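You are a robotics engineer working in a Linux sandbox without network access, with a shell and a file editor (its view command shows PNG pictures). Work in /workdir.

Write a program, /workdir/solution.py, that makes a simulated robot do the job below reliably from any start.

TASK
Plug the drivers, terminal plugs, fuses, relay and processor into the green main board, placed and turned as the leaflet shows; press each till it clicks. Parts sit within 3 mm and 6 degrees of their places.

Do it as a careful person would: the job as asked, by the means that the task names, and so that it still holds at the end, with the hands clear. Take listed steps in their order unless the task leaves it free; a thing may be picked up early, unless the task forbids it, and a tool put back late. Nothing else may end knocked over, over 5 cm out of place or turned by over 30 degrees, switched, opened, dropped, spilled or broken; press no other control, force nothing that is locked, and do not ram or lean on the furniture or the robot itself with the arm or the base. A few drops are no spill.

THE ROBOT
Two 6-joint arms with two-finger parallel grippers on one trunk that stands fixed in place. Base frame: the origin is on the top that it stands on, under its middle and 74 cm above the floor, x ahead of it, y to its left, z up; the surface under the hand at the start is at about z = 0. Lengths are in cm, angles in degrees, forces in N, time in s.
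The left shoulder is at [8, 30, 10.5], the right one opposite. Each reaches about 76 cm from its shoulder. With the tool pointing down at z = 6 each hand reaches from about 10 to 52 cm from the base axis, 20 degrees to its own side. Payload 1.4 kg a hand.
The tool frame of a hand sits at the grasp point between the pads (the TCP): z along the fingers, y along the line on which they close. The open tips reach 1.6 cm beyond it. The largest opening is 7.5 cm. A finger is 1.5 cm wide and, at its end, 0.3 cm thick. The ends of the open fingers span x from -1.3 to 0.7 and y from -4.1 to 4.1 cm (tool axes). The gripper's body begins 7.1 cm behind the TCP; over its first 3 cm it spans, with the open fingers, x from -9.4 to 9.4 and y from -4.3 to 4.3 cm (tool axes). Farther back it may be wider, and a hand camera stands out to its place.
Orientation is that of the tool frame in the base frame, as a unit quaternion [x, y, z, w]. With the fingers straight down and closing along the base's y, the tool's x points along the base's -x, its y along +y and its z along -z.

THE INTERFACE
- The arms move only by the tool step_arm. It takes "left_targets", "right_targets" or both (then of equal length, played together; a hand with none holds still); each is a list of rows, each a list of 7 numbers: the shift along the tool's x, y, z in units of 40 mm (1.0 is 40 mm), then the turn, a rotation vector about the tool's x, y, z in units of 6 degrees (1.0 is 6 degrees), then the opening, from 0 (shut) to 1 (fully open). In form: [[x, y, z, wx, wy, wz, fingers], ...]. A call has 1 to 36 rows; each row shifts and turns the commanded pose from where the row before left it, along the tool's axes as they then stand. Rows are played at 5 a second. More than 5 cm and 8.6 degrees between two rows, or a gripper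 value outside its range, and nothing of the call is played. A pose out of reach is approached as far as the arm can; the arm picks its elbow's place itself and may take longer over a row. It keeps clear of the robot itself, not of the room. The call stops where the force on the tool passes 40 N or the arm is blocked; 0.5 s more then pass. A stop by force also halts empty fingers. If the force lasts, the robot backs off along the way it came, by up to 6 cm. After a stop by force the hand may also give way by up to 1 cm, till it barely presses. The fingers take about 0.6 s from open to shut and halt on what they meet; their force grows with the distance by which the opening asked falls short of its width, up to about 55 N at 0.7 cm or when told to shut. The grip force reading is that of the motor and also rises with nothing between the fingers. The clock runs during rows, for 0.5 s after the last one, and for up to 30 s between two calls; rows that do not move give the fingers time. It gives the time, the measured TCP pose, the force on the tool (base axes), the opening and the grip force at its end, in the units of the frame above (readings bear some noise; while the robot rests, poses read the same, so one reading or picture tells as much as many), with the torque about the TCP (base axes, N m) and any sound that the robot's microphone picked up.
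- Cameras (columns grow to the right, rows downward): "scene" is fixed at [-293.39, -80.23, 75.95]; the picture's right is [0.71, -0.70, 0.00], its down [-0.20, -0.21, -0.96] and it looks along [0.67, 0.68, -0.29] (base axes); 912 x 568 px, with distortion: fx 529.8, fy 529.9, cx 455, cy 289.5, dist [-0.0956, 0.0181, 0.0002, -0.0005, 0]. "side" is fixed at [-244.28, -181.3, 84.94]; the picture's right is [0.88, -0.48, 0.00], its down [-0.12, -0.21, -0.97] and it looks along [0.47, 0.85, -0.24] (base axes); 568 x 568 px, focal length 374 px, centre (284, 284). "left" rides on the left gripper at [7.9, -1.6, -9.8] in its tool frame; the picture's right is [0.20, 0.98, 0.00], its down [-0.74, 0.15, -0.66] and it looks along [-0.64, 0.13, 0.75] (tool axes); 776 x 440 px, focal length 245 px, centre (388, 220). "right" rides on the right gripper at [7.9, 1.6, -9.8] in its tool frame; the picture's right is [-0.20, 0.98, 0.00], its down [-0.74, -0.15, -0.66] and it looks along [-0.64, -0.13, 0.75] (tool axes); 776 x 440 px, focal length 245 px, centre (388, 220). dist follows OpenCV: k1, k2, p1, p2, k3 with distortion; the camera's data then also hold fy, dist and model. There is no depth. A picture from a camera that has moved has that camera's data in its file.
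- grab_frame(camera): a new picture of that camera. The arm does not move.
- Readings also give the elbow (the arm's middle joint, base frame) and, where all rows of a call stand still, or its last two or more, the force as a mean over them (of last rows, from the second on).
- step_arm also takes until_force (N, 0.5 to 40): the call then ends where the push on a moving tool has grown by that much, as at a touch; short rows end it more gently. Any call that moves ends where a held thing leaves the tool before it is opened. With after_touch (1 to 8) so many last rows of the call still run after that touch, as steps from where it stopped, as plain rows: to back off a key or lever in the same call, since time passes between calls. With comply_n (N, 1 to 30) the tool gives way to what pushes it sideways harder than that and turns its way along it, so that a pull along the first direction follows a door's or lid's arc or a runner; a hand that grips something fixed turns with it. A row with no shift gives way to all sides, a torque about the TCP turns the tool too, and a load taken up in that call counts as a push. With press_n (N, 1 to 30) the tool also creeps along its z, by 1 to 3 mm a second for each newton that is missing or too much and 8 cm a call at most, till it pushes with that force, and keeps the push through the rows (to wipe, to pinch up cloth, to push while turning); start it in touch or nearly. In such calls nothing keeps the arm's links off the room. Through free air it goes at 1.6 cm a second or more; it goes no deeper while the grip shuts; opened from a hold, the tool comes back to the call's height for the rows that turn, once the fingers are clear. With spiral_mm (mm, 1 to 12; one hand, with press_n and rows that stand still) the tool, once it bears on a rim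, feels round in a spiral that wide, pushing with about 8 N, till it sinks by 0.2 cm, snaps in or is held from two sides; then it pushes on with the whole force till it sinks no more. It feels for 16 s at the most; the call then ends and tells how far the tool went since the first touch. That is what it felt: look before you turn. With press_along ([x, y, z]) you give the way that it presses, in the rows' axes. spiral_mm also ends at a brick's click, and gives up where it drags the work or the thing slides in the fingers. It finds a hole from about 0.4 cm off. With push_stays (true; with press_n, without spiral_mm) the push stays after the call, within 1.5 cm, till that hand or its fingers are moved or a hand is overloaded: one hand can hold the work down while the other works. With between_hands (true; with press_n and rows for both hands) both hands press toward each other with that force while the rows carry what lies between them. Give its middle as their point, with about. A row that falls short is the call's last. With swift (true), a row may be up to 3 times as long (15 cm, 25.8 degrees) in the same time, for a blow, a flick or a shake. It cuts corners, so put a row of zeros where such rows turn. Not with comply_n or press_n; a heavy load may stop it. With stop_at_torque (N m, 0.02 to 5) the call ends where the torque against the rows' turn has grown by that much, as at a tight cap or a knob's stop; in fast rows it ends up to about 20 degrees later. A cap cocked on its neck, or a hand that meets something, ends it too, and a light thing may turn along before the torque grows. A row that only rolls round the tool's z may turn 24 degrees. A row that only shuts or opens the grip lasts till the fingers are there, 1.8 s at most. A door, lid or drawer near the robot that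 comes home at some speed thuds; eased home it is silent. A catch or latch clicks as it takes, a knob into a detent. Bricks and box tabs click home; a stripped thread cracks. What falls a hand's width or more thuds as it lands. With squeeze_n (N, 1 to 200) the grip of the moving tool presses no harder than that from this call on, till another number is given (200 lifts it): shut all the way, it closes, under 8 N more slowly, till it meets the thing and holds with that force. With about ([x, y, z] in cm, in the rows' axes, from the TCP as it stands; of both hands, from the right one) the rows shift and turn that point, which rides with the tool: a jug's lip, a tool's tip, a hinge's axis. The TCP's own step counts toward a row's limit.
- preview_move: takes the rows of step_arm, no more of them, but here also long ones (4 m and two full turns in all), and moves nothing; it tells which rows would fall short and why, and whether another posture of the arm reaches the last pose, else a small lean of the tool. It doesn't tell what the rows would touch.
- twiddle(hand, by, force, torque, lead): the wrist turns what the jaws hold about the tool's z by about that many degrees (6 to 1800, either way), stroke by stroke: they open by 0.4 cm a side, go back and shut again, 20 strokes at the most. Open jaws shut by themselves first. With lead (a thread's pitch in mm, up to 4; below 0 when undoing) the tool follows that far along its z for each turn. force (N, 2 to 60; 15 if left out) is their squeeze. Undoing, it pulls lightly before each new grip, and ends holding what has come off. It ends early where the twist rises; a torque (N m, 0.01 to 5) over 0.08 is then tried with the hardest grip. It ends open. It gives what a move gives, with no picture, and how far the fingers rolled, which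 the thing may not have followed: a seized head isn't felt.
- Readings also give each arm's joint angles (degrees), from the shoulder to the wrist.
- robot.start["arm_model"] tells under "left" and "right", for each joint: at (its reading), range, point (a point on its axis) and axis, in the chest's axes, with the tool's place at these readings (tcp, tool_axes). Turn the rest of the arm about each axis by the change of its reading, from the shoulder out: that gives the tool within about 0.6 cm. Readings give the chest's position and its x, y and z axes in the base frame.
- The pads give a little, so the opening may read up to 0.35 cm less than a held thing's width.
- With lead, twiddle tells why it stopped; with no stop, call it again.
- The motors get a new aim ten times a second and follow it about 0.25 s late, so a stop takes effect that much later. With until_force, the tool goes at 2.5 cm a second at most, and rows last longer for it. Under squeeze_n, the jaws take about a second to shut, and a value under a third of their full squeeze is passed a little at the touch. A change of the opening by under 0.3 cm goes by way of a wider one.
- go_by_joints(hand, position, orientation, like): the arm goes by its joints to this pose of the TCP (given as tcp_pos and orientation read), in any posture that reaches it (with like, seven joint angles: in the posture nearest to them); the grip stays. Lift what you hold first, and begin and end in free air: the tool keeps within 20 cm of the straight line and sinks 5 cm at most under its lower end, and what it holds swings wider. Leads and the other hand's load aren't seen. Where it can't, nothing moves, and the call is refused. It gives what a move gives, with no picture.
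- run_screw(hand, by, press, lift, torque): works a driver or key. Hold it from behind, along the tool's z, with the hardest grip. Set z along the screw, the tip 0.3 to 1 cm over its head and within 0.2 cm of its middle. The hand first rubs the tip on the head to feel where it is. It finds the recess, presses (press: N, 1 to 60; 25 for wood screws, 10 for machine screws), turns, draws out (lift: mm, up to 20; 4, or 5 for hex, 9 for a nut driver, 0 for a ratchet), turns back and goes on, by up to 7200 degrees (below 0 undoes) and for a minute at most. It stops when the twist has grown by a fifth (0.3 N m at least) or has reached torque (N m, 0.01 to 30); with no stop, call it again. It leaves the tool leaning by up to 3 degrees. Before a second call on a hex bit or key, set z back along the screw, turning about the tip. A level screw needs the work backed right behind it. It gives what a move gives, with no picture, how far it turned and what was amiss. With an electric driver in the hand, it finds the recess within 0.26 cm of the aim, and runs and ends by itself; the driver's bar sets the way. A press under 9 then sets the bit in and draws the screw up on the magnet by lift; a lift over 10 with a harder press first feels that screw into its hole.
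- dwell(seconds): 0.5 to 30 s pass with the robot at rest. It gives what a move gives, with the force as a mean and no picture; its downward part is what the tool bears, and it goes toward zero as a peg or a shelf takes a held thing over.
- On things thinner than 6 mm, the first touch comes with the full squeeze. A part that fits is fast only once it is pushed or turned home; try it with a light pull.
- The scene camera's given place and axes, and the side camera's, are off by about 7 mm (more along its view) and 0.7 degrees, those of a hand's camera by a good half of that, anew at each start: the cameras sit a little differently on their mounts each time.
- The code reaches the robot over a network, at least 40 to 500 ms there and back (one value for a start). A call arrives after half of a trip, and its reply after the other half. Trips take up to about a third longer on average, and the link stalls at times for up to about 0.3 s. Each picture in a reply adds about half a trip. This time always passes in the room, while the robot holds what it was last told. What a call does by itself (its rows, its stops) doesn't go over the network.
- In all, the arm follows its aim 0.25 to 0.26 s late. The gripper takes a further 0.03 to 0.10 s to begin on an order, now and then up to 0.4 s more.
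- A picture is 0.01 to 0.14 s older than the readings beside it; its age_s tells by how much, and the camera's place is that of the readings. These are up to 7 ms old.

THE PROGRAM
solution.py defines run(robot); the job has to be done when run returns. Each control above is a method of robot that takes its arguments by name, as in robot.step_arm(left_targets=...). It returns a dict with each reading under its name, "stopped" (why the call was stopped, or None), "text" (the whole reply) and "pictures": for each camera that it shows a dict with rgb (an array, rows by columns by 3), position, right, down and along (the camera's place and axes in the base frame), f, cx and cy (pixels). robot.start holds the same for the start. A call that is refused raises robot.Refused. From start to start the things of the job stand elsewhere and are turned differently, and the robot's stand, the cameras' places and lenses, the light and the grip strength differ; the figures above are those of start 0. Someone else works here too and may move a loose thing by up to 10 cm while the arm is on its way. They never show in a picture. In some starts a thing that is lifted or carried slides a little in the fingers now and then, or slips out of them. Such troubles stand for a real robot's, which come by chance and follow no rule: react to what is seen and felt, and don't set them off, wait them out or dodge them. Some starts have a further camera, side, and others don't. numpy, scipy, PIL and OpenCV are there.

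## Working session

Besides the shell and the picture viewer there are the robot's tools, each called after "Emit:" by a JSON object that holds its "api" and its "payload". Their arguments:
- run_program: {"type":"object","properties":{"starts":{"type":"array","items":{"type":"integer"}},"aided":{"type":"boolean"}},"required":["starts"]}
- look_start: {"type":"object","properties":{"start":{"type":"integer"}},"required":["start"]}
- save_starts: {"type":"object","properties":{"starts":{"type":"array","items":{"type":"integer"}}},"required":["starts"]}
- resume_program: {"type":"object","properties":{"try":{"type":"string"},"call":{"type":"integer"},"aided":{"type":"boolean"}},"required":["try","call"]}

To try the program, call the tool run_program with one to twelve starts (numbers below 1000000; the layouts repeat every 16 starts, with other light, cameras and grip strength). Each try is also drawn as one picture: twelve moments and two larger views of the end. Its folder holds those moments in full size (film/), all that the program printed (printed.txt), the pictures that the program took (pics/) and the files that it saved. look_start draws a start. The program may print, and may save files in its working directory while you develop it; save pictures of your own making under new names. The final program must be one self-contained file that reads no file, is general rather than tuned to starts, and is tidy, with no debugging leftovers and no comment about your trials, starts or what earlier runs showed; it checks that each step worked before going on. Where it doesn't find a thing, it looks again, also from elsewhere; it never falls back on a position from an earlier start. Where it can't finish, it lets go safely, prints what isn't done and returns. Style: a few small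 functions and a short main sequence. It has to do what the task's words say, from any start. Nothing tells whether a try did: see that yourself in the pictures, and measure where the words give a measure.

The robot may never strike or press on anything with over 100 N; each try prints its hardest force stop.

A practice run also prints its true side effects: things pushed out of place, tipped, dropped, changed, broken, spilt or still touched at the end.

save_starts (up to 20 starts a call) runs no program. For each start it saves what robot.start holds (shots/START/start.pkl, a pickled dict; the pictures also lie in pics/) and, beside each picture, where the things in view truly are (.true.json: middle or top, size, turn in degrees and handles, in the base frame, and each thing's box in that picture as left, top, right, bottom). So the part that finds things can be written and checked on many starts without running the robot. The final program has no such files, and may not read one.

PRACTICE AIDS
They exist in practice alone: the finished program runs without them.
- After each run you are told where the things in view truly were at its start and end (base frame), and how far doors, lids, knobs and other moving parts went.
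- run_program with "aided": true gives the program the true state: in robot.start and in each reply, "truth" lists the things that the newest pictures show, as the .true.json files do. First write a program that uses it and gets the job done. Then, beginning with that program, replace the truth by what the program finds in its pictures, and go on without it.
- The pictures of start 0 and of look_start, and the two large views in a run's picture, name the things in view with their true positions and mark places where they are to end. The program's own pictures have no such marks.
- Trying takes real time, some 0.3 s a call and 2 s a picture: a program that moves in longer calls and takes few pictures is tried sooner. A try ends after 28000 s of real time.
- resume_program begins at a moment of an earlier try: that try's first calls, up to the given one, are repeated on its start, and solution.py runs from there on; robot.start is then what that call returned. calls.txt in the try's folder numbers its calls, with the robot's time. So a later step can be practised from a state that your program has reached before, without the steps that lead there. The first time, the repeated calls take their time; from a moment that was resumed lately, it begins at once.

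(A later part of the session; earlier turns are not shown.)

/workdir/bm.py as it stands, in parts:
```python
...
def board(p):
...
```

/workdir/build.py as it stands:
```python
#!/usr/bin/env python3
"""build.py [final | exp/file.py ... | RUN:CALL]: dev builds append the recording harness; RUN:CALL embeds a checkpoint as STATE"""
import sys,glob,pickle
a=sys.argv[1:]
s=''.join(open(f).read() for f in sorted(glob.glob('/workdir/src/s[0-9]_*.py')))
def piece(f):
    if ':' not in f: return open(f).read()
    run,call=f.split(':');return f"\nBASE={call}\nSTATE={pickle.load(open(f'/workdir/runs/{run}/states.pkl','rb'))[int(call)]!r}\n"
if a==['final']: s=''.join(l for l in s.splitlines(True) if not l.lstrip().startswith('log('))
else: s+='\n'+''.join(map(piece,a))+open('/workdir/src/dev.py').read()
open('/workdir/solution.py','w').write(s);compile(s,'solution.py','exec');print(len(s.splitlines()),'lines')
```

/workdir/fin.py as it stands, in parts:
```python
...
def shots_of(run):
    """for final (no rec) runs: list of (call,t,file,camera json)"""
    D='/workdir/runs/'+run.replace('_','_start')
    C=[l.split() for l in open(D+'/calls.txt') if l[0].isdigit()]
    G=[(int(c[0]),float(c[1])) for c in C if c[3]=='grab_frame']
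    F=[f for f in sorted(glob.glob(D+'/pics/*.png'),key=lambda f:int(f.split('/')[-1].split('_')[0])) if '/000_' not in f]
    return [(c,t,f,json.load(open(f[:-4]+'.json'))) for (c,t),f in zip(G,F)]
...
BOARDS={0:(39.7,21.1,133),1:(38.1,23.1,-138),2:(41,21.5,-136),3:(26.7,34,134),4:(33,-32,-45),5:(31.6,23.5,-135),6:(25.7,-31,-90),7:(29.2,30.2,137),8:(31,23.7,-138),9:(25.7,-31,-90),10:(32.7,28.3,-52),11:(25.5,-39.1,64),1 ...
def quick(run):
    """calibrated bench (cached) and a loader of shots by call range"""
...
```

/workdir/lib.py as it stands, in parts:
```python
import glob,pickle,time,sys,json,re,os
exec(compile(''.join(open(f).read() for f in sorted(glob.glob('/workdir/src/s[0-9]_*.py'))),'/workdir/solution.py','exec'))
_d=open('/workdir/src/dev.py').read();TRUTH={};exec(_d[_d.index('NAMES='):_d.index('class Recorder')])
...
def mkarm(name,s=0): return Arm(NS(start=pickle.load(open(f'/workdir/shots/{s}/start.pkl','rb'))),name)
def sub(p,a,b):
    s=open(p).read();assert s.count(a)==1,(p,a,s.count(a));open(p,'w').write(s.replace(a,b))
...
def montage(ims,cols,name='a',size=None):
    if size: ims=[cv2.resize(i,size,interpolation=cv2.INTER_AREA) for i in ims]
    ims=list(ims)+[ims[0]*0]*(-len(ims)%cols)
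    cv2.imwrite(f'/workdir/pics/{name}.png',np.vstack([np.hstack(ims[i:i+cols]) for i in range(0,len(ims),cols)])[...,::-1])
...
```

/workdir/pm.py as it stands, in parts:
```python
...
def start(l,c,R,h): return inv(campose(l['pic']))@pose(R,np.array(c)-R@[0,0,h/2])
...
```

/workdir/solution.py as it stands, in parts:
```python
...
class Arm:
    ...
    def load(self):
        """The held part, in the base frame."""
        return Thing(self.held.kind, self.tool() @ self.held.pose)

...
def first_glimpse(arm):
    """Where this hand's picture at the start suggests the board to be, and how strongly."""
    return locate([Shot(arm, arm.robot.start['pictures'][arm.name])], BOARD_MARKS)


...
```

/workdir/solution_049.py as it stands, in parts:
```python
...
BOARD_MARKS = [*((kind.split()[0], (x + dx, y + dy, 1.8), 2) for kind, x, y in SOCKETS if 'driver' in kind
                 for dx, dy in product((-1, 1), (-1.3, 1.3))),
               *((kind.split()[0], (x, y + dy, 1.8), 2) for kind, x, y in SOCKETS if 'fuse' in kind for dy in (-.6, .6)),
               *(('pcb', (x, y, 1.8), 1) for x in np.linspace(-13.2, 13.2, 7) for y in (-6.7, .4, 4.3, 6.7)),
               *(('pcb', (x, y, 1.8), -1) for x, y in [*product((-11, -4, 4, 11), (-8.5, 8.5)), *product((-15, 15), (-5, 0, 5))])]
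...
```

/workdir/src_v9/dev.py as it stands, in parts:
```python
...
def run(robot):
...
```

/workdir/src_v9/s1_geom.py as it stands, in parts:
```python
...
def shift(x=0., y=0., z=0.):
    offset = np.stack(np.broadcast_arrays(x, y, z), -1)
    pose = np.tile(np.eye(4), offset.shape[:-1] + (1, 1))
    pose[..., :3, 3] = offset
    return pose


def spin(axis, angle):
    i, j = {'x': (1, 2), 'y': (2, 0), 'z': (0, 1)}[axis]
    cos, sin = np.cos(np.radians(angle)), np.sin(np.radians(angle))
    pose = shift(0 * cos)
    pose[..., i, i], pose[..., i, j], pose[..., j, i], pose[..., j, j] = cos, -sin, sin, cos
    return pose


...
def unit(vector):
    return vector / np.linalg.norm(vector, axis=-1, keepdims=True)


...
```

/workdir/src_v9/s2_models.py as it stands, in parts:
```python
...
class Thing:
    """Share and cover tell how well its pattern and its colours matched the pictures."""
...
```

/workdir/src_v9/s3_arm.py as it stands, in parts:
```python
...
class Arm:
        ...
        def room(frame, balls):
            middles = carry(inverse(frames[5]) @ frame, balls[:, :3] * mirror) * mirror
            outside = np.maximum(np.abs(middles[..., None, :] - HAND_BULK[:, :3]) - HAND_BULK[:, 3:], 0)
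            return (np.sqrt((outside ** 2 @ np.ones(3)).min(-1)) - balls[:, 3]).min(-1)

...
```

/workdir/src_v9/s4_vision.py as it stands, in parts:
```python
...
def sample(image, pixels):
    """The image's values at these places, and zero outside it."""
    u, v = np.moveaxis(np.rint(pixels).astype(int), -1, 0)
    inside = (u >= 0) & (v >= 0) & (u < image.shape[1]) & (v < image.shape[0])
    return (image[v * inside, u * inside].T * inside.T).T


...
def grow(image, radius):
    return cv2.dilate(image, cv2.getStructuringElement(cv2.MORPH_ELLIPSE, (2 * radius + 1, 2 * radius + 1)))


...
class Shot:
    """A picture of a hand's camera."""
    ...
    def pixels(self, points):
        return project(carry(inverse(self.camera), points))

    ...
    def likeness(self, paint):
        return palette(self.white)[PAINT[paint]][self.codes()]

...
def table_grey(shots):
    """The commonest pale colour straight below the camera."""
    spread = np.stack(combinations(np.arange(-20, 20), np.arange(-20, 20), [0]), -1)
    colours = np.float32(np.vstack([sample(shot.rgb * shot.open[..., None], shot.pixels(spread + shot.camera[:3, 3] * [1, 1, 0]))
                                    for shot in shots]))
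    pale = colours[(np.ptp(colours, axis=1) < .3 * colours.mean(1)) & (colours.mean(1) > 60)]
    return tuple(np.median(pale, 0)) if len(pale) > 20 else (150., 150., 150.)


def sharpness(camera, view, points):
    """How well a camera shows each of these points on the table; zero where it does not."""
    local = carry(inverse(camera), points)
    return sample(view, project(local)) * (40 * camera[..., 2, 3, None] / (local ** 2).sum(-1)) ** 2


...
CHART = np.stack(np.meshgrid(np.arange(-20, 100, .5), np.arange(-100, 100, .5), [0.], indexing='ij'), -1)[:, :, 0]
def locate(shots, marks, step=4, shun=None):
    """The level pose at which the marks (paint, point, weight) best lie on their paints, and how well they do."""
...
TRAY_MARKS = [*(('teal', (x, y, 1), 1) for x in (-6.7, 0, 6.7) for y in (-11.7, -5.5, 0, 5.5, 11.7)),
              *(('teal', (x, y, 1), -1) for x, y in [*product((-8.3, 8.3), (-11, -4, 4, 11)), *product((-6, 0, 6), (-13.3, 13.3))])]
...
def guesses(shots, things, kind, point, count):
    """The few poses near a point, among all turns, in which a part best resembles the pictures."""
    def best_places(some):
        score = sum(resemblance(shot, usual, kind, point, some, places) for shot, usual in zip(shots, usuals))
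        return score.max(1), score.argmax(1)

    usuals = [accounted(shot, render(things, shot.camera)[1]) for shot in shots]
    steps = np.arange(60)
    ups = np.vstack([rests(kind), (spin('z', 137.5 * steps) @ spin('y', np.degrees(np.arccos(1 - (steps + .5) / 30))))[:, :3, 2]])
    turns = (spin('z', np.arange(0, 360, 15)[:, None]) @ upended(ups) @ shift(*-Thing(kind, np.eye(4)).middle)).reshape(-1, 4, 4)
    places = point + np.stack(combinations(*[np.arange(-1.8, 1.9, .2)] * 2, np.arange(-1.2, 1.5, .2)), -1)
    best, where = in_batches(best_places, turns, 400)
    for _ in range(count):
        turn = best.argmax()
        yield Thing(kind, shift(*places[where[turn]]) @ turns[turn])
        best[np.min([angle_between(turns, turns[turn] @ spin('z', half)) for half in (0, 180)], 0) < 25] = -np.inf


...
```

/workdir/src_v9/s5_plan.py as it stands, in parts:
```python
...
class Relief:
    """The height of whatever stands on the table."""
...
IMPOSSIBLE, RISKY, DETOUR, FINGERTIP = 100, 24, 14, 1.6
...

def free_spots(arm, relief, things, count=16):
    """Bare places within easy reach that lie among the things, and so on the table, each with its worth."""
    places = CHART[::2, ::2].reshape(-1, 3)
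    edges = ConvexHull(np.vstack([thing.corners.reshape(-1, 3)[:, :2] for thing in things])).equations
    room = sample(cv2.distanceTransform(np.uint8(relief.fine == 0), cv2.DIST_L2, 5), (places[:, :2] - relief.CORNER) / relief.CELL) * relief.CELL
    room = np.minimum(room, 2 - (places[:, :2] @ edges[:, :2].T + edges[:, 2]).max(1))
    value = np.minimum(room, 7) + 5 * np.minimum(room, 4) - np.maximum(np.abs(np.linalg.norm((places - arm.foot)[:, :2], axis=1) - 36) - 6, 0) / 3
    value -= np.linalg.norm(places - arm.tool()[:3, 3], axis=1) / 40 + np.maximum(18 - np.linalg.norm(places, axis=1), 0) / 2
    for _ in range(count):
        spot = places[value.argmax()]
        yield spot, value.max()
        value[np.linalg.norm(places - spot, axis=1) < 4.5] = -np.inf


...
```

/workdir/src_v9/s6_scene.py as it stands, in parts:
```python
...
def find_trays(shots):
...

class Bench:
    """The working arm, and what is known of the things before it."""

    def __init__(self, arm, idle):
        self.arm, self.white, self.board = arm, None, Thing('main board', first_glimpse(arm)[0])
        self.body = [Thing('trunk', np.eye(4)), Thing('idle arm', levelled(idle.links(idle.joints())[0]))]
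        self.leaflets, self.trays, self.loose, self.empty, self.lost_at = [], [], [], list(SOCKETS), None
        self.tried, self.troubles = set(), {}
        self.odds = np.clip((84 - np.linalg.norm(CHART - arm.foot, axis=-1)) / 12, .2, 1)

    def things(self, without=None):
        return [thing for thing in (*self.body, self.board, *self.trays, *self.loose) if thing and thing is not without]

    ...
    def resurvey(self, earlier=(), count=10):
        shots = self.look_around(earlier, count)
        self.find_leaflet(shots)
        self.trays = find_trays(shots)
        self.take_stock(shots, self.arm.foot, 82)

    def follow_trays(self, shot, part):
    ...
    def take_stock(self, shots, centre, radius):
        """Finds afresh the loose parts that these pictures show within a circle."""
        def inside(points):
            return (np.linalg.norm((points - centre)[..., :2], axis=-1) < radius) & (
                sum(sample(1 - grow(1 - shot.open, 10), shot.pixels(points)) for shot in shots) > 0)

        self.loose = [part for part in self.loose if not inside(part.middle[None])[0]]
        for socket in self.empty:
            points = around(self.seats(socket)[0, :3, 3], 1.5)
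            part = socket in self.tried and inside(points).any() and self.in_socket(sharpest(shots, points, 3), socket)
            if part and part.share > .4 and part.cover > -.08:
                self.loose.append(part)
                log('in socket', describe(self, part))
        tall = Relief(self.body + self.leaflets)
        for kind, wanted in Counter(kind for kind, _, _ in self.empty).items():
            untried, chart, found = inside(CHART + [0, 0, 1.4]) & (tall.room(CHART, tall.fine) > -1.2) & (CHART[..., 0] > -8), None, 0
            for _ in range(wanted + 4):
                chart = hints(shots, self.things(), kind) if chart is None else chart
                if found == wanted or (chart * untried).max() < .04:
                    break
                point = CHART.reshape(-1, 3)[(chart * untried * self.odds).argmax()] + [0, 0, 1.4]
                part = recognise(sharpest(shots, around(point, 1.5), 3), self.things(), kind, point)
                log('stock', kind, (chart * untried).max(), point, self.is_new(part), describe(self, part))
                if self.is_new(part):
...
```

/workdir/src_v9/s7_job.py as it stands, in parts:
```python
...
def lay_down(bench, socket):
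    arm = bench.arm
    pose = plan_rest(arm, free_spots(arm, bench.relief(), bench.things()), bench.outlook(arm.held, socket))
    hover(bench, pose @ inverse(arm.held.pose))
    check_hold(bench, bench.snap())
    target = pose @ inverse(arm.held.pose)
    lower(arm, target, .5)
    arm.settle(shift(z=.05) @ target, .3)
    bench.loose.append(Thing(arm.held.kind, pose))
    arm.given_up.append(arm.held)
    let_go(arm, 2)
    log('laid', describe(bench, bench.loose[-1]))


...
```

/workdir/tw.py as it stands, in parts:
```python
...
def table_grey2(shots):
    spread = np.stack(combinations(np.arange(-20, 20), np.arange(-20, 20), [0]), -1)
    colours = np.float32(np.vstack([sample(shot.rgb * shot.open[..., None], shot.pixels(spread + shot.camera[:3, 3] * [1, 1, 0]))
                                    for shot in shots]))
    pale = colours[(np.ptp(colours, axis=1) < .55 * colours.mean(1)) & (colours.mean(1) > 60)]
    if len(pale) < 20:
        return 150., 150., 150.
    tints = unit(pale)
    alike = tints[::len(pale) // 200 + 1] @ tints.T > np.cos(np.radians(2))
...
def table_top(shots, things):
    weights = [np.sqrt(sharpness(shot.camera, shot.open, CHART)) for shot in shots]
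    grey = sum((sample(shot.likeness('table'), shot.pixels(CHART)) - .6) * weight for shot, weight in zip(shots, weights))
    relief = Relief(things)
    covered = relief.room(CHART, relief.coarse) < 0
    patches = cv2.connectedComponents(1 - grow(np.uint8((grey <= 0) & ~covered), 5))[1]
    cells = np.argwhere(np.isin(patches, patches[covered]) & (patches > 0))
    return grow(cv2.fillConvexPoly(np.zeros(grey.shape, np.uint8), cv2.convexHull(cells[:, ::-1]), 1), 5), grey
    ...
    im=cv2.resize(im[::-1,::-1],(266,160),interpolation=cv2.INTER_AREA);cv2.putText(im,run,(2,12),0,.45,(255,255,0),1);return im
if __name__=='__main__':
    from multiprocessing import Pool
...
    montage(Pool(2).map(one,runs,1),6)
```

View /workdir/pics/a.png

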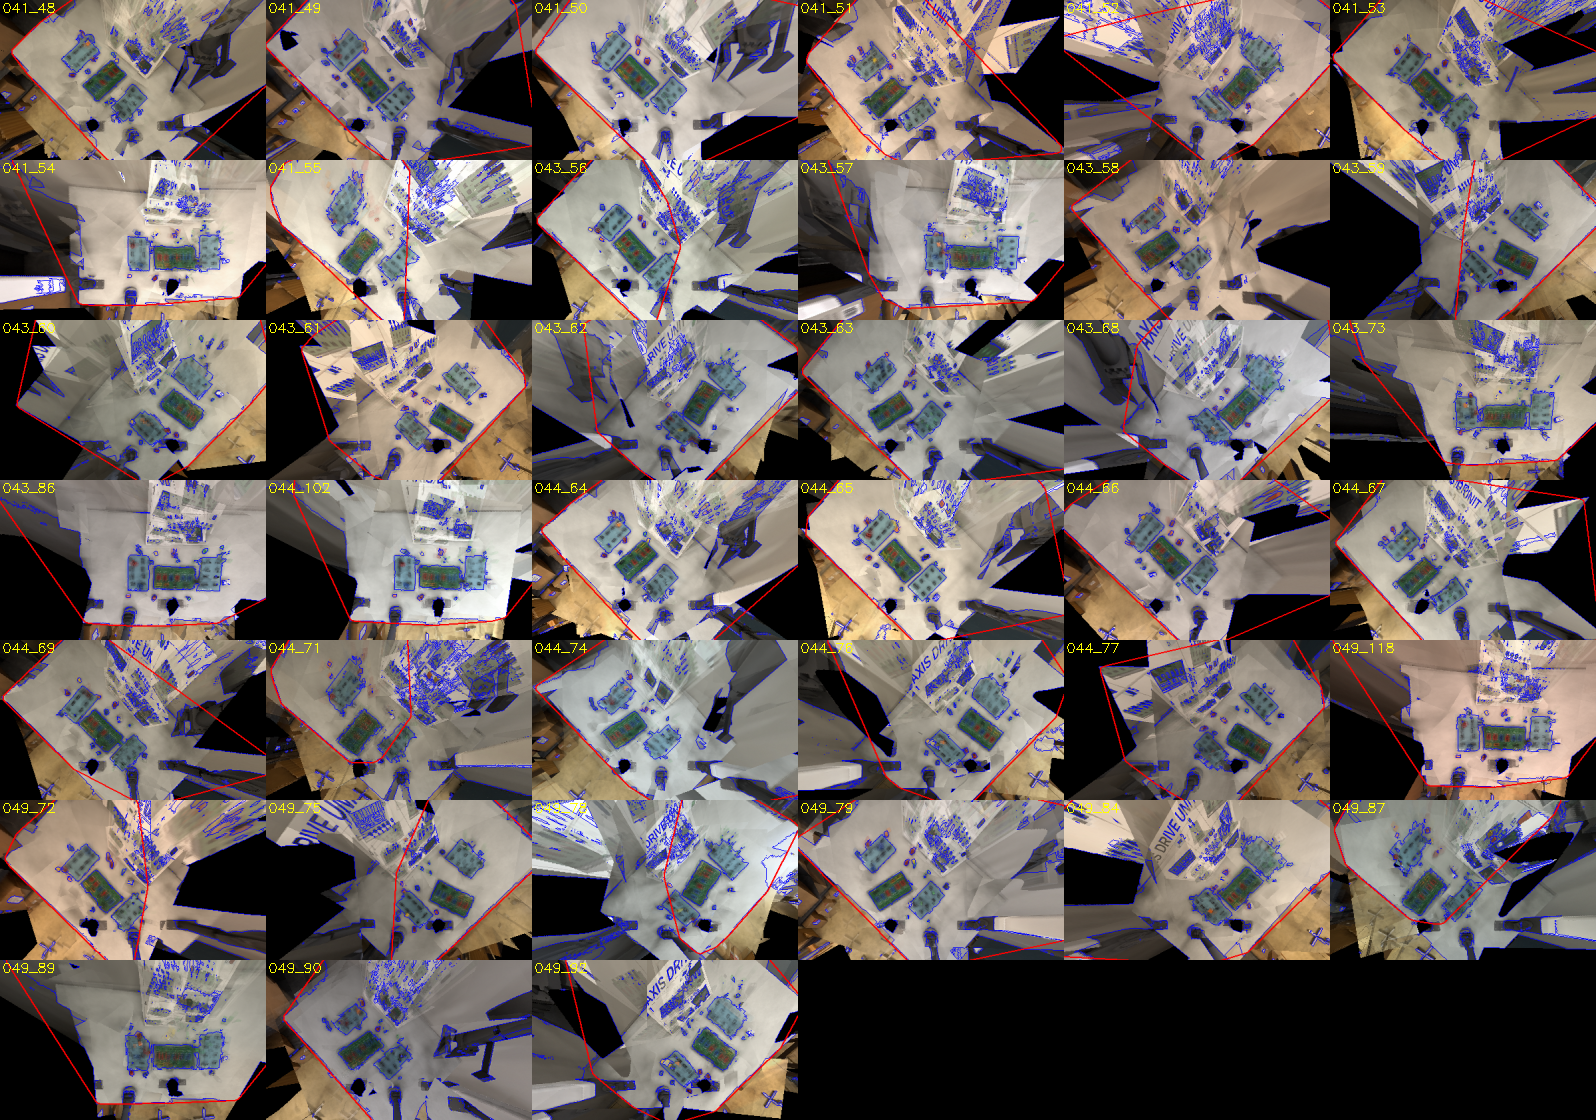

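```bash
cd /workdir && export OMP_NUM_THREADS=1; python3 - <<'E'
from lib import *
def anysub(a,b):
    fs=[f for f in glob.glob('/workdir/src/s[0-9]_*.py') if a in open(f).read()];assert len(fs)==1,(a,fs);sub(fs[0],a,b)
anysub('''    pale = colours[(np.ptp(colours, axis=1) < .3 * colours.mean(1)) & (colours.mean(1) > 60)]
    return tuple(np.median(pale, 0)) if len(pale) > 20 else (150., 150., 150.)
''','''    pale = colours[(np.ptp(colours, axis=1) < .55 * colours.mean(1)) & (colours.mean(1) > 60)]
    if len(pale) < 20:
        return 150., 150., 150.
    alike = unit(pale[::len(pale) // 200 + 1]) @ unit(pale).T > np.cos(np.radians(2))
    return tuple(np.median(pale[alike[(alike @ pale.min(1)).argmax()]], 0))
''')
anysub('''class Bench:
''','''def table_top(shots, board, others):
    """A chart of the table top: the hull of the broad grey patch on which the board and the other things lie."""
    grey = sum((sample(shot.likeness('table'), shot.pixels(CHART)) - .6) * np.sqrt(sharpness(shot.camera, shot.open, CHART))
               for shot in shots)
    relief = Relief([board, *others])
    _, patches = cv2.connectedComponents(1 - grow(np.uint8((grey <= 0) & (relief.room(CHART, relief.coarse) >= 0)), 5))
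    patch = patches == patches.flat[np.linalg.norm(CHART - board.middle, axis=-1).argmin()]
    return grow(cv2.fillConvexPoly(np.uint8(patch), cv2.convexHull(np.argwhere(patch.T)), 1), 5)


class Bench:
''')
anysub("        self.tried, self.troubles = set(), {}\n","        self.tried, self.troubles, self.top = set(), {}, np.zeros(CHART.shape[:2], np.uint8)\n")
anysub("        self.trays = find_trays(shots)\n","        self.trays = find_trays(shots)\n        self.top |= table_top(shots, self.board, [self.body[0], *self.trays])\n")
anysub('''        tall = Relief(self.body + self.leaflets)
''','''        tall = Relief(self.body + self.leaflets)
        possible = (self.top > 0) & (tall.room(CHART, tall.fine) > -1.2) & (CHART[..., 0] > -8)
''')
anysub("inside(CHART + [0, 0, 1.4]) & (tall.room(CHART, tall.fine) > -1.2) & (CHART[..., 0] > -8), None, 0","possible & inside(CHART + [0, 0, 1.4]), None, 0")
anysub('''def free_spots(arm, relief, things, count=16):
    """Bare places within easy reach that lie among the things, and so on the table, each with its worth."""''','''def free_spots(arm, relief, things, top, count=16):
    """Bare places within easy reach that lie among the things and well inside the table top, each with its worth."""''')
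anysub('''    for _ in range(count):
        spot = places[value.argmax()]
''','''    value -= 10 * IMPOSSIBLE * np.float32(grow(1 - top, 14)[::2, ::2].ravel())
    for _ in range(count):
        spot = places[value.argmax()]
''')
anysub("free_spots(arm, bench.relief(), bench.things())","free_spots(arm, bench.relief(), bench.things(), bench.top)")
E
./build.py final; python3 unused.py; rm -rf cache; cat > tw2.py <<'E'
from fin import *
import io,contextlib
def one(run):
    s=int(run.split('_')[1])%16;bd=BOARDS[s];S=shots_of(run)[:17];name=S[0][2].split('_')[-1][:-4];arm=mkarm(name,s)
    b=Bench(arm,mkarm('left' if name=='right' else 'right',s));b.board.pose=shift(*bd[:2])@spin('z',bd[2])
    sh=[Shot(arm,dict(j,rgb=cv2.imread(f)[...,::-1].copy()),(1,1,1)) for c,t,f,j in S];w=table_grey(sh[:10])
    for x in sh: x.white=w
    p=None
    for _ in range(2): p,sc=locate(sh,TRAY_MARKS,12,shun=p);b.trays.append(Thing('tray A',p))
    top=table_top(sh,b.board,[b.body[0],*b.trays])
    W=[sharpness(x.camera,x.open,CHART)[...,None] for x in sh];im=np.uint8(sum(sample(x.rgb,x.pixels(CHART))*w for x,w in zip(sh,W))/(sum(W)+1e-9))
    im[grow(top,2)>top]=(255,0,0)
    b.loose=[Thing('relay',shift(0,85*arm.side))]
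    for spot,v in free_spots(arm,b.relief(),b.things(),top): cv2.circle(im,(int(2*(spot[1]+100)),int(2*(spot[0]+20))),3,(255,0,255),-1)
    im=cv2.resize(im[::-1,::-1],(266,160),interpolation=cv2.INTER_AREA);cv2.putText(im,run,(2,12),0,.45,(255,255,0),1);return im
if __name__=='__main__':
    from multiprocessing import Pool
    runs=sorted(os.path.basename(d).replace('start','') for r in ('041','043','044','049') for d in glob.glob(f'runs/{r}_start*') if os.path.exists(d+'/calls.txt'))
    montage(Pool(2).map(one,runs,1),6)
E
time python3 - < tw2.py; time python3 - <<'E'
from fin import *
import io,contextlib
def one(run):
    o=io.StringIO()
    with contextlib.redirect_stdout(o):
        b,get,n=quick(run);sh=get(0,n);b.top|=table_top(sh,b.board,[b.body[0],*b.trays]);b.take_stock(sh,b.arm.foot,82)
    L=o.getvalue().splitlines();print(run,np.array(b.white),len(b.loose),len(b.trays),*[l[:130] for l in L if 'False' in l or 'relay' in l or 'processor' in l or 'leaflet' in l],sep='\n   ',flush=True)
from multiprocessing import Pool
Pool(2).map(one,['049_72','049_118','041_54','041_51'],1)
E
```

```text
1779 lines
unused def run
undefined {'setback'}
049_72
   [173. 150. 127.]
   16
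   2
   leaflet 0.38 [  56.5   -2.5    0.    -0.    -0.  -136. ]
   stock relay 0.2 [ 9.5 -6.   1.4] True relay at [ 9.11 -6.44  1.53] r 37 up [ 0.   -0.02  1.  ] yaw 169 sh 0.94 cv 0.27
   stock processor 0.19 [37.   4.   1.4] True processor at [38.42  1.9   0.73] r 43 up [0.01 0.04 1.  ] yaw -102 sh 0.89 cv 0.36
049_118
   [202. 172. 155.]
   16
   2
   leaflet 0.37 [ 59.5 -32.    0.    0.    0.  -88. ]
   stock relay 0.2 [ 22.  -47.5   1.4] True relay at [ 22.   -47.87   1.72] r 24 up [ 0.91  0.05 -0.4 ] yaw 89 sh 0.80 cv 0.33
   stock processor 0.25 [ 23.  -65.5   1.4] True processor at [ 22.02 -67.77   0.66] r 41 up [-0.03 -0.02  1.  ] yaw -82 sh 0.76 cv 0
041_51
   [192. 167. 143.]
   16
   2
   leaflet 0.37 [  56.5    7.     0.    -0.    -0.  -134. ]
   stock relay 0.23 [42.5 12.   1.4] True relay at [42.16 12.22  1.79] r 40 up [-0.06  0.    1.  ] yaw -52 sh 0.85 cv 0.40
   stock processor 0.26 [41.  22.5  1.4] True processor at [43.6  22.02  0.83] r 38 up [0.   0.01 1.  ] yaw 17 sh 0.90 cv 0.25
041_54
   [201. 187. 169.]
   16
   2
   leaflet 0.39 [ 59.5 -32.    0.    0.    0.  -88. ]
   stock relay 0.2 [ 22.5 -47.5   1.4] True relay at [ 22.   -47.68   1.86] r 24 up [ 0.94 -0.01 -0.35] yaw 80 sh 0.83 cv 0.38
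   stock processor 0.16 [ 23.  -65.5   1.4] True processor at [ 22.14 -67.7    0.76] r 41 up [-0.01  0.07  1.  ] yaw -82 sh 0.86 cv 0
real	0m32.184s
user	1m1.050s
sys	0m0.980s

real	2m35.627s
user	5m2.699s
sys	0m1.402s
```

View /workdir/pics/a.png

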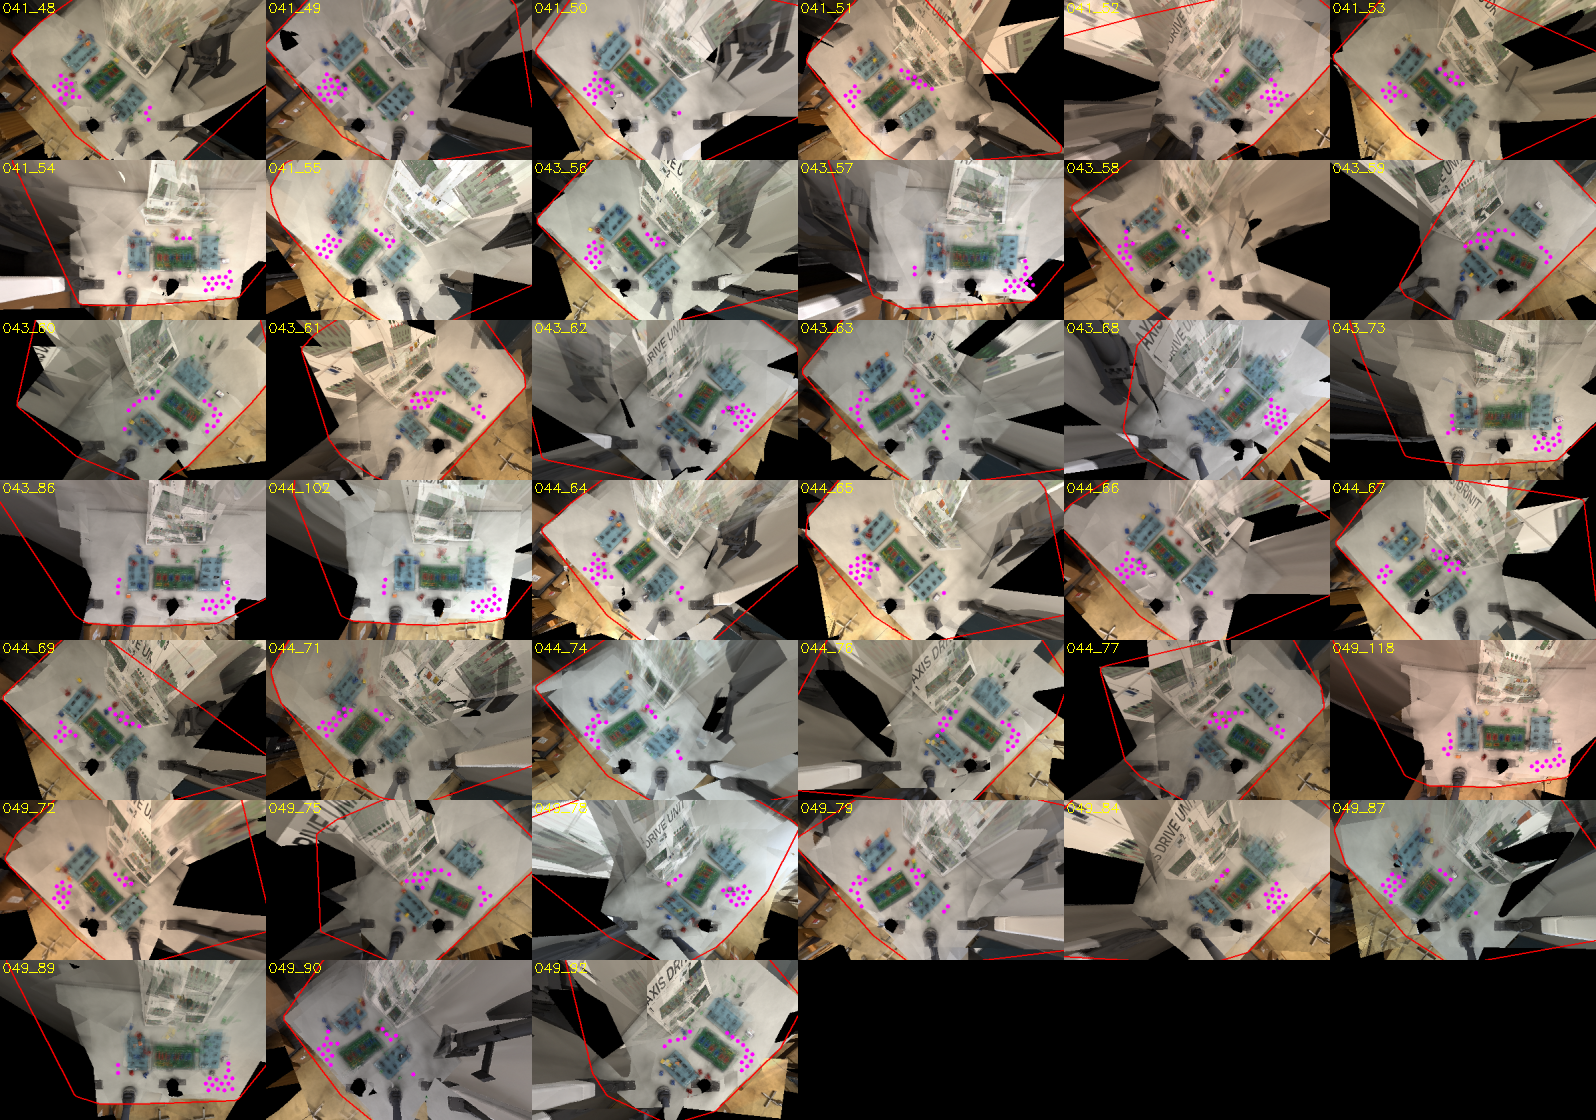

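```bash
cd /workdir && export OMP_NUM_THREADS=1; cp -r src src_v10; cp solution.py solution_v10.py; time python3 - <<'E'
from fin import *
def one(d):
    s=int(re.findall(r'\d+',d)[-1]);bd=BOARDS[s%16];res={}
    for name in ('left','right'):
        if not os.path.exists(f'{d}/pics/000_{name}.png'): return None
        arm=mkarm(name,s%16);j=json.load(open(f'{d}/pics/000_{name}.json'));arm.robot.start['pictures'][name]=dict(j,rgb=cv2.imread(f'{d}/pics/000_{name}.png')[...,::-1].copy())
        res[name]=first_glimpse(arm)
    g,o=('left','right') if bd[1]>0 else ('right','left')
    return round(float(res[g][1]-res[o][1]),2),round(float(res[g][1]),2),round(float(np.linalg.norm(res[g][0][:2,3]-bd[:2])),1),d
from multiprocessing import Pool
D=sorted(glob.glob('shots/*'))+[d for r in ('036','037','040','041','043','044','049') for d in glob.glob(f'runs/{r}_start*')]
R=[r for r in Pool(2).map(one,D,1) if r];print(len(R));print(*sorted(R)[:8],sep='\n');print('far',*sorted(R,key=lambda r:-r[2])[:6],sep='\n')
E
diff solution.py solution_049.py
```

```text
80
(0.01, 0.02, 6.1, 'runs/040_start36')
(0.02, 0.03, 5.0, 'runs/043_start73')
(0.02, 0.04, 5.0, 'runs/043_start57')
(0.03, 0.04, 2.1, 'runs/043_start59')
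(0.03, 0.04, 2.4, 'runs/037_start27')
(0.03, 0.04, 4.1, 'runs/037_start25')
(0.03, 0.04, 4.5, 'runs/049_start89')
(0.03, 0.04, 5.1, 'runs/036_start9')
far
(0.01, 0.02, 6.1, 'runs/040_start36')
(0.03, 0.04, 6.0, 'shots/4')
(0.03, 0.04, 6.0, 'runs/036_start4')
(0.05, 0.06, 5.5, 'runs/044_start74')
(0.03, 0.04, 5.4, 'runs/041_start52')
(0.03, 0.04, 5.1, 'shots/9')
574,578c574,575
<     pale = colours[(np.ptp(colours, axis=1) < .55 * colours.mean(1)) & (colours.mean(1) > 60)]
<     if len(pale) < 20:
<         return 150., 150., 150.
<     alike = unit(pale[::len(pale) // 200 + 1]) @ unit(pale).T > np.cos(np.radians(2))
<     return tuple(np.median(pale[alike[(alike @ pale.min(1)).argmax()]], 0))
---
>     pale = colours[(np.ptp(colours, axis=1) < .3 * colours.mean(1)) & (colours.mean(1) > 60)]
>     return tuple(np.median(pale, 0)) if len(pale) > 20 else (150., 150., 150.)
1087,1088c1084,1085
< def free_spots(arm, relief, things, top, count=16):
<     """Bare places within easy reach that lie among the things and well inside the table top, each with its worth."""
---
> def free_spots(arm, relief, things, count=16):
>     """Bare places within easy reach that lie among the things, and so on the table, each with its worth."""
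1095d1091
<     value -= 10 * IMPOSSIBLE * np.float32(grow(1 - top, 14)[::2, ::2].ravel())
1202,1211d1197
< def table_top(shots, board, others):
<     """A chart of the table top: the hull of the broad grey patch on which the board and the other things lie."""
<     grey = sum((sample(shot.likeness('table'), shot.pixels(CHART)) - .6) * np.sqrt(sharpness(shot.camera, shot.open, CHART))
<                for shot in shots)
<     relief = Relief([board, *others])
<     _, patches = cv2.connectedComponents(1 - grow(np.uint8((grey <= 0) & (relief.room(CHART, relief.coarse) >= 0)), 5))
<     patch = patches == patches.flat[np.linalg.norm(CHART - board.middle, axis=-1).argmin()]
<     return grow(cv2.fillConvexPoly(np.uint8(patch), cv2.convexHull(np.argwhere(patch.T)), 1), 5)
< 
< 
1219c1205
<         self.tried, self.troubles, self.top = set(), {}, np.zeros(CHART.shape[:2], np.uint8)
---
>         self.tried, self.troubles = set(), {}
1315d1300
<         self.top |= table_top(shots, self.board, [self.body[0], *self.trays])
1364d1348
<         possible = (self.top > 0) & (tall.room(CHART, tall.fine) > -1.2) & (CHART[..., 0] > -8)
1366c1350
<             untried, chart, found = possible & inside(CHART + [0, 0, 1.4]), None, 0
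---
>             untried, chart, found = inside(CHART + [0, 0, 1.4]) & (tall.room(CHART, tall.fine) > -1.2) & (CHART[..., 0] > -8), None, 0
1608c1592
<     pose = plan_rest(arm, free_spots(arm, bench.relief(), bench.things(), bench.top), bench.outlook(arm.held, socket))
---
>     pose = plan_rest(arm, free_spots(arm, bench.relief(), bench.things()), bench.outlook(arm.held, socket))
real	0m41.467s
user	1m20.102s
sys	0m0.352s
```

```bash
cd /workdir && export OMP_NUM_THREADS=1; time python3 - <<'E'
from fin import *
old={};exec(open('solution_049.py').read(),old)
def one(d):
    s=int(re.findall(r'\d+',d)[-1]);bd=BOARDS[s%16];res={};ims={}
    for name in ('left','right'):
        if not os.path.exists(f'{d}/pics/000_{name}.png'): return None
        arm=mkarm(name,s%16);j=json.load(open(f'{d}/pics/000_{name}.json'));pic=dict(j,rgb=cv2.imread(f'{d}/pics/000_{name}.png')[...,::-1].copy())
        sh=Shot(arm,pic);a=locate([sh],BOARD_MARKS)[1];share=((sh.likeness('pcb')>.8)*sh.open).mean();w=np.array(sh.white)
        sh.white=old['table_grey']([sh]);res[name]=(a,locate([sh],BOARD_MARKS)[1],share);ims[name]=cv2.resize(sh.rgb[::-1,::-1],(260,147),interpolation=cv2.INTER_AREA);cv2.putText(ims[name],f'{s} {w}',(2,12),0,.45,(255,255,0),1)
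    g,o=('left','right') if bd[1]>0 else ('right','left')
    return s,np.array([res[g],res[o]]).T.ravel(),ims[g],ims[o]
from multiprocessing import Pool
D=sorted(glob.glob('shots/*'))+[d for r in ('036','037','040','041','043','044','049') for d in glob.glob(f'runs/{r}_start*')]
R=[r for r in Pool(2).map(one,D,1) if r];np.set_printoptions(precision=3)
for l in range(16):
    A=np.array([r[1] for r in R if r[0]%16==l]);print(l,len(A),'good min (new old share)',A[:,::2].min(0),'other max',A[:,1::2].max(0))
R.sort(key=lambda r:r[1][0]-r[1][1]);montage([i for r in R[:6] for i in r[2:]],4)
E
```

```text
0 4 good min (new old share) [0.118 0.119 0.119] other max [0.017 0.017 0.002]
1 4 good min (new old share) [0.084 0.084 0.014] other max [0.015 0.015 0.008]
2 5 good min (new old share) [0.128 0.129 0.102] other max [0.026 0.026 0.003]
3 5 good min (new old share) [0.052 0.052 0.052] other max [0.012 0.012 0.002]
4 7 good min (new old share) [0.022 0.022 0.034] other max [0.013 0.013 0.   ]
5 5 good min (new old share) [0.097 0.097 0.079] other max [0.023 0.023 0.003]
6 7 good min (new old share) [0.055 0.058 0.059] other max [0.012 0.012 0.   ]
7 5 good min (new old share) [0.073 0.073 0.087] other max [0.019 0.019 0.009]
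8 4 good min (new old share) [0.104 0.104 0.034] other max [0.016 0.016 0.007]
9 6 good min (new old share) [0.034 0.034 0.061] other max [0.017 0.017 0.   ]
10 5 good min (new old share) [0.055 0.055 0.025] other max [0.014 0.014 0.006]
11 4 good min (new old share) [0.037 0.037 0.098] other max [0.012 0.012 0.   ]
12 5 good min (new old share) [0.046 0.046 0.07 ] other max [0.012 0.012 0.   ]
13 5 good min (new old share) [0.063 0.063 0.094] other max [0.019 0.013 0.003]
14 4 good min (new old share) [0.092 0.092 0.022] other max [0.012 0.012 0.   ]
15 5 good min (new old share) [0.08  0.08  0.093] other max [0.021 0.021 0.004]
real	1m26.551s
user	2m47.161s
sys	0m0.585s
```

View /workdir/pics/a.png

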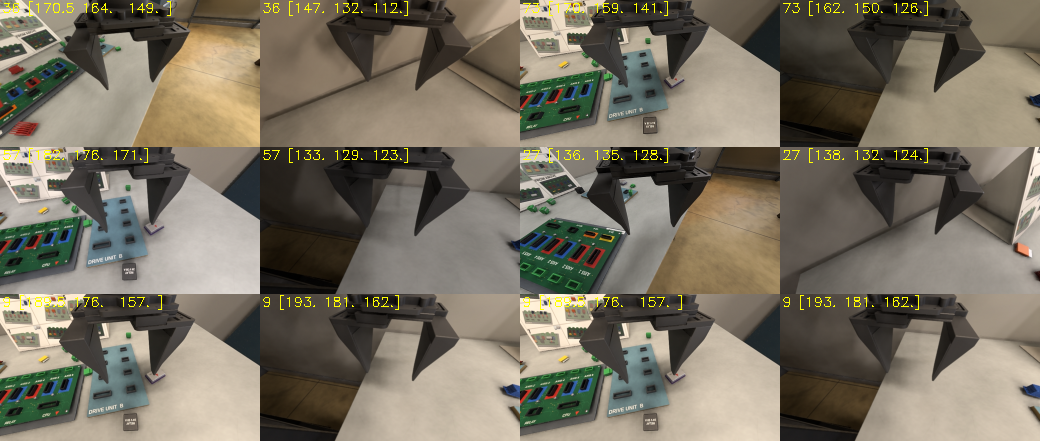

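```bash
cd /workdir && export OMP_NUM_THREADS=1; python3 - <<'E'
from lib import *
f=glob.glob('/workdir/src/s6_*.py')[0]
sub(f,"""    return locate([Shot(arm, arm.robot.start['pictures'][arm.name])], BOARD_MARKS)
""","""    shot = Shot(arm, arm.robot.start['pictures'][arm.name])
    pose, score = locate([shot], BOARD_MARKS)
    return pose, score + np.mean(shot.likeness('pcb') * shot.open > .8)
""")
E
./build.py final; python3 unused.py; python3 - <<'E'
from fin import *
new={};exec(open('solution.py').read(),new)
for s in range(16):
    r=NS(start=pickle.load(open(f'shots/{s}/start.pkl','rb')));v=[new['first_glimpse'](new['Arm'](r,n))[1] for n in ('left','right')];print(s,np.array(v),(v[0]>v[1])==(BOARDS[s][1]>0),end='; ')
E
rm -rf src_v10; cp -r src src_v10; cp solution.py solution_v10.py
```

```text
1781 lines
unused def run
undefined {'setback'}
0 [0.24 0.02] True; 1 [0.1  0.02] True; 2 [0.24 0.03] True; 3 [0.11 0.01] True; 4 [0.01 0.08] True; 5 [0.19 0.02] True; 6 [0.01 0.13] True; 7 [0.17 0.03] True; 8 [0.14 0.02] True; 9 [0.02 0.11] True; 10 [0.09 0.02] True; 11 [0.01 0.17] True; 12 [0.01 0.13] True; 13 [0.01 0.16] True; 14 [0.01 0.13] True; 15 [0.17 0.02] True; 
```

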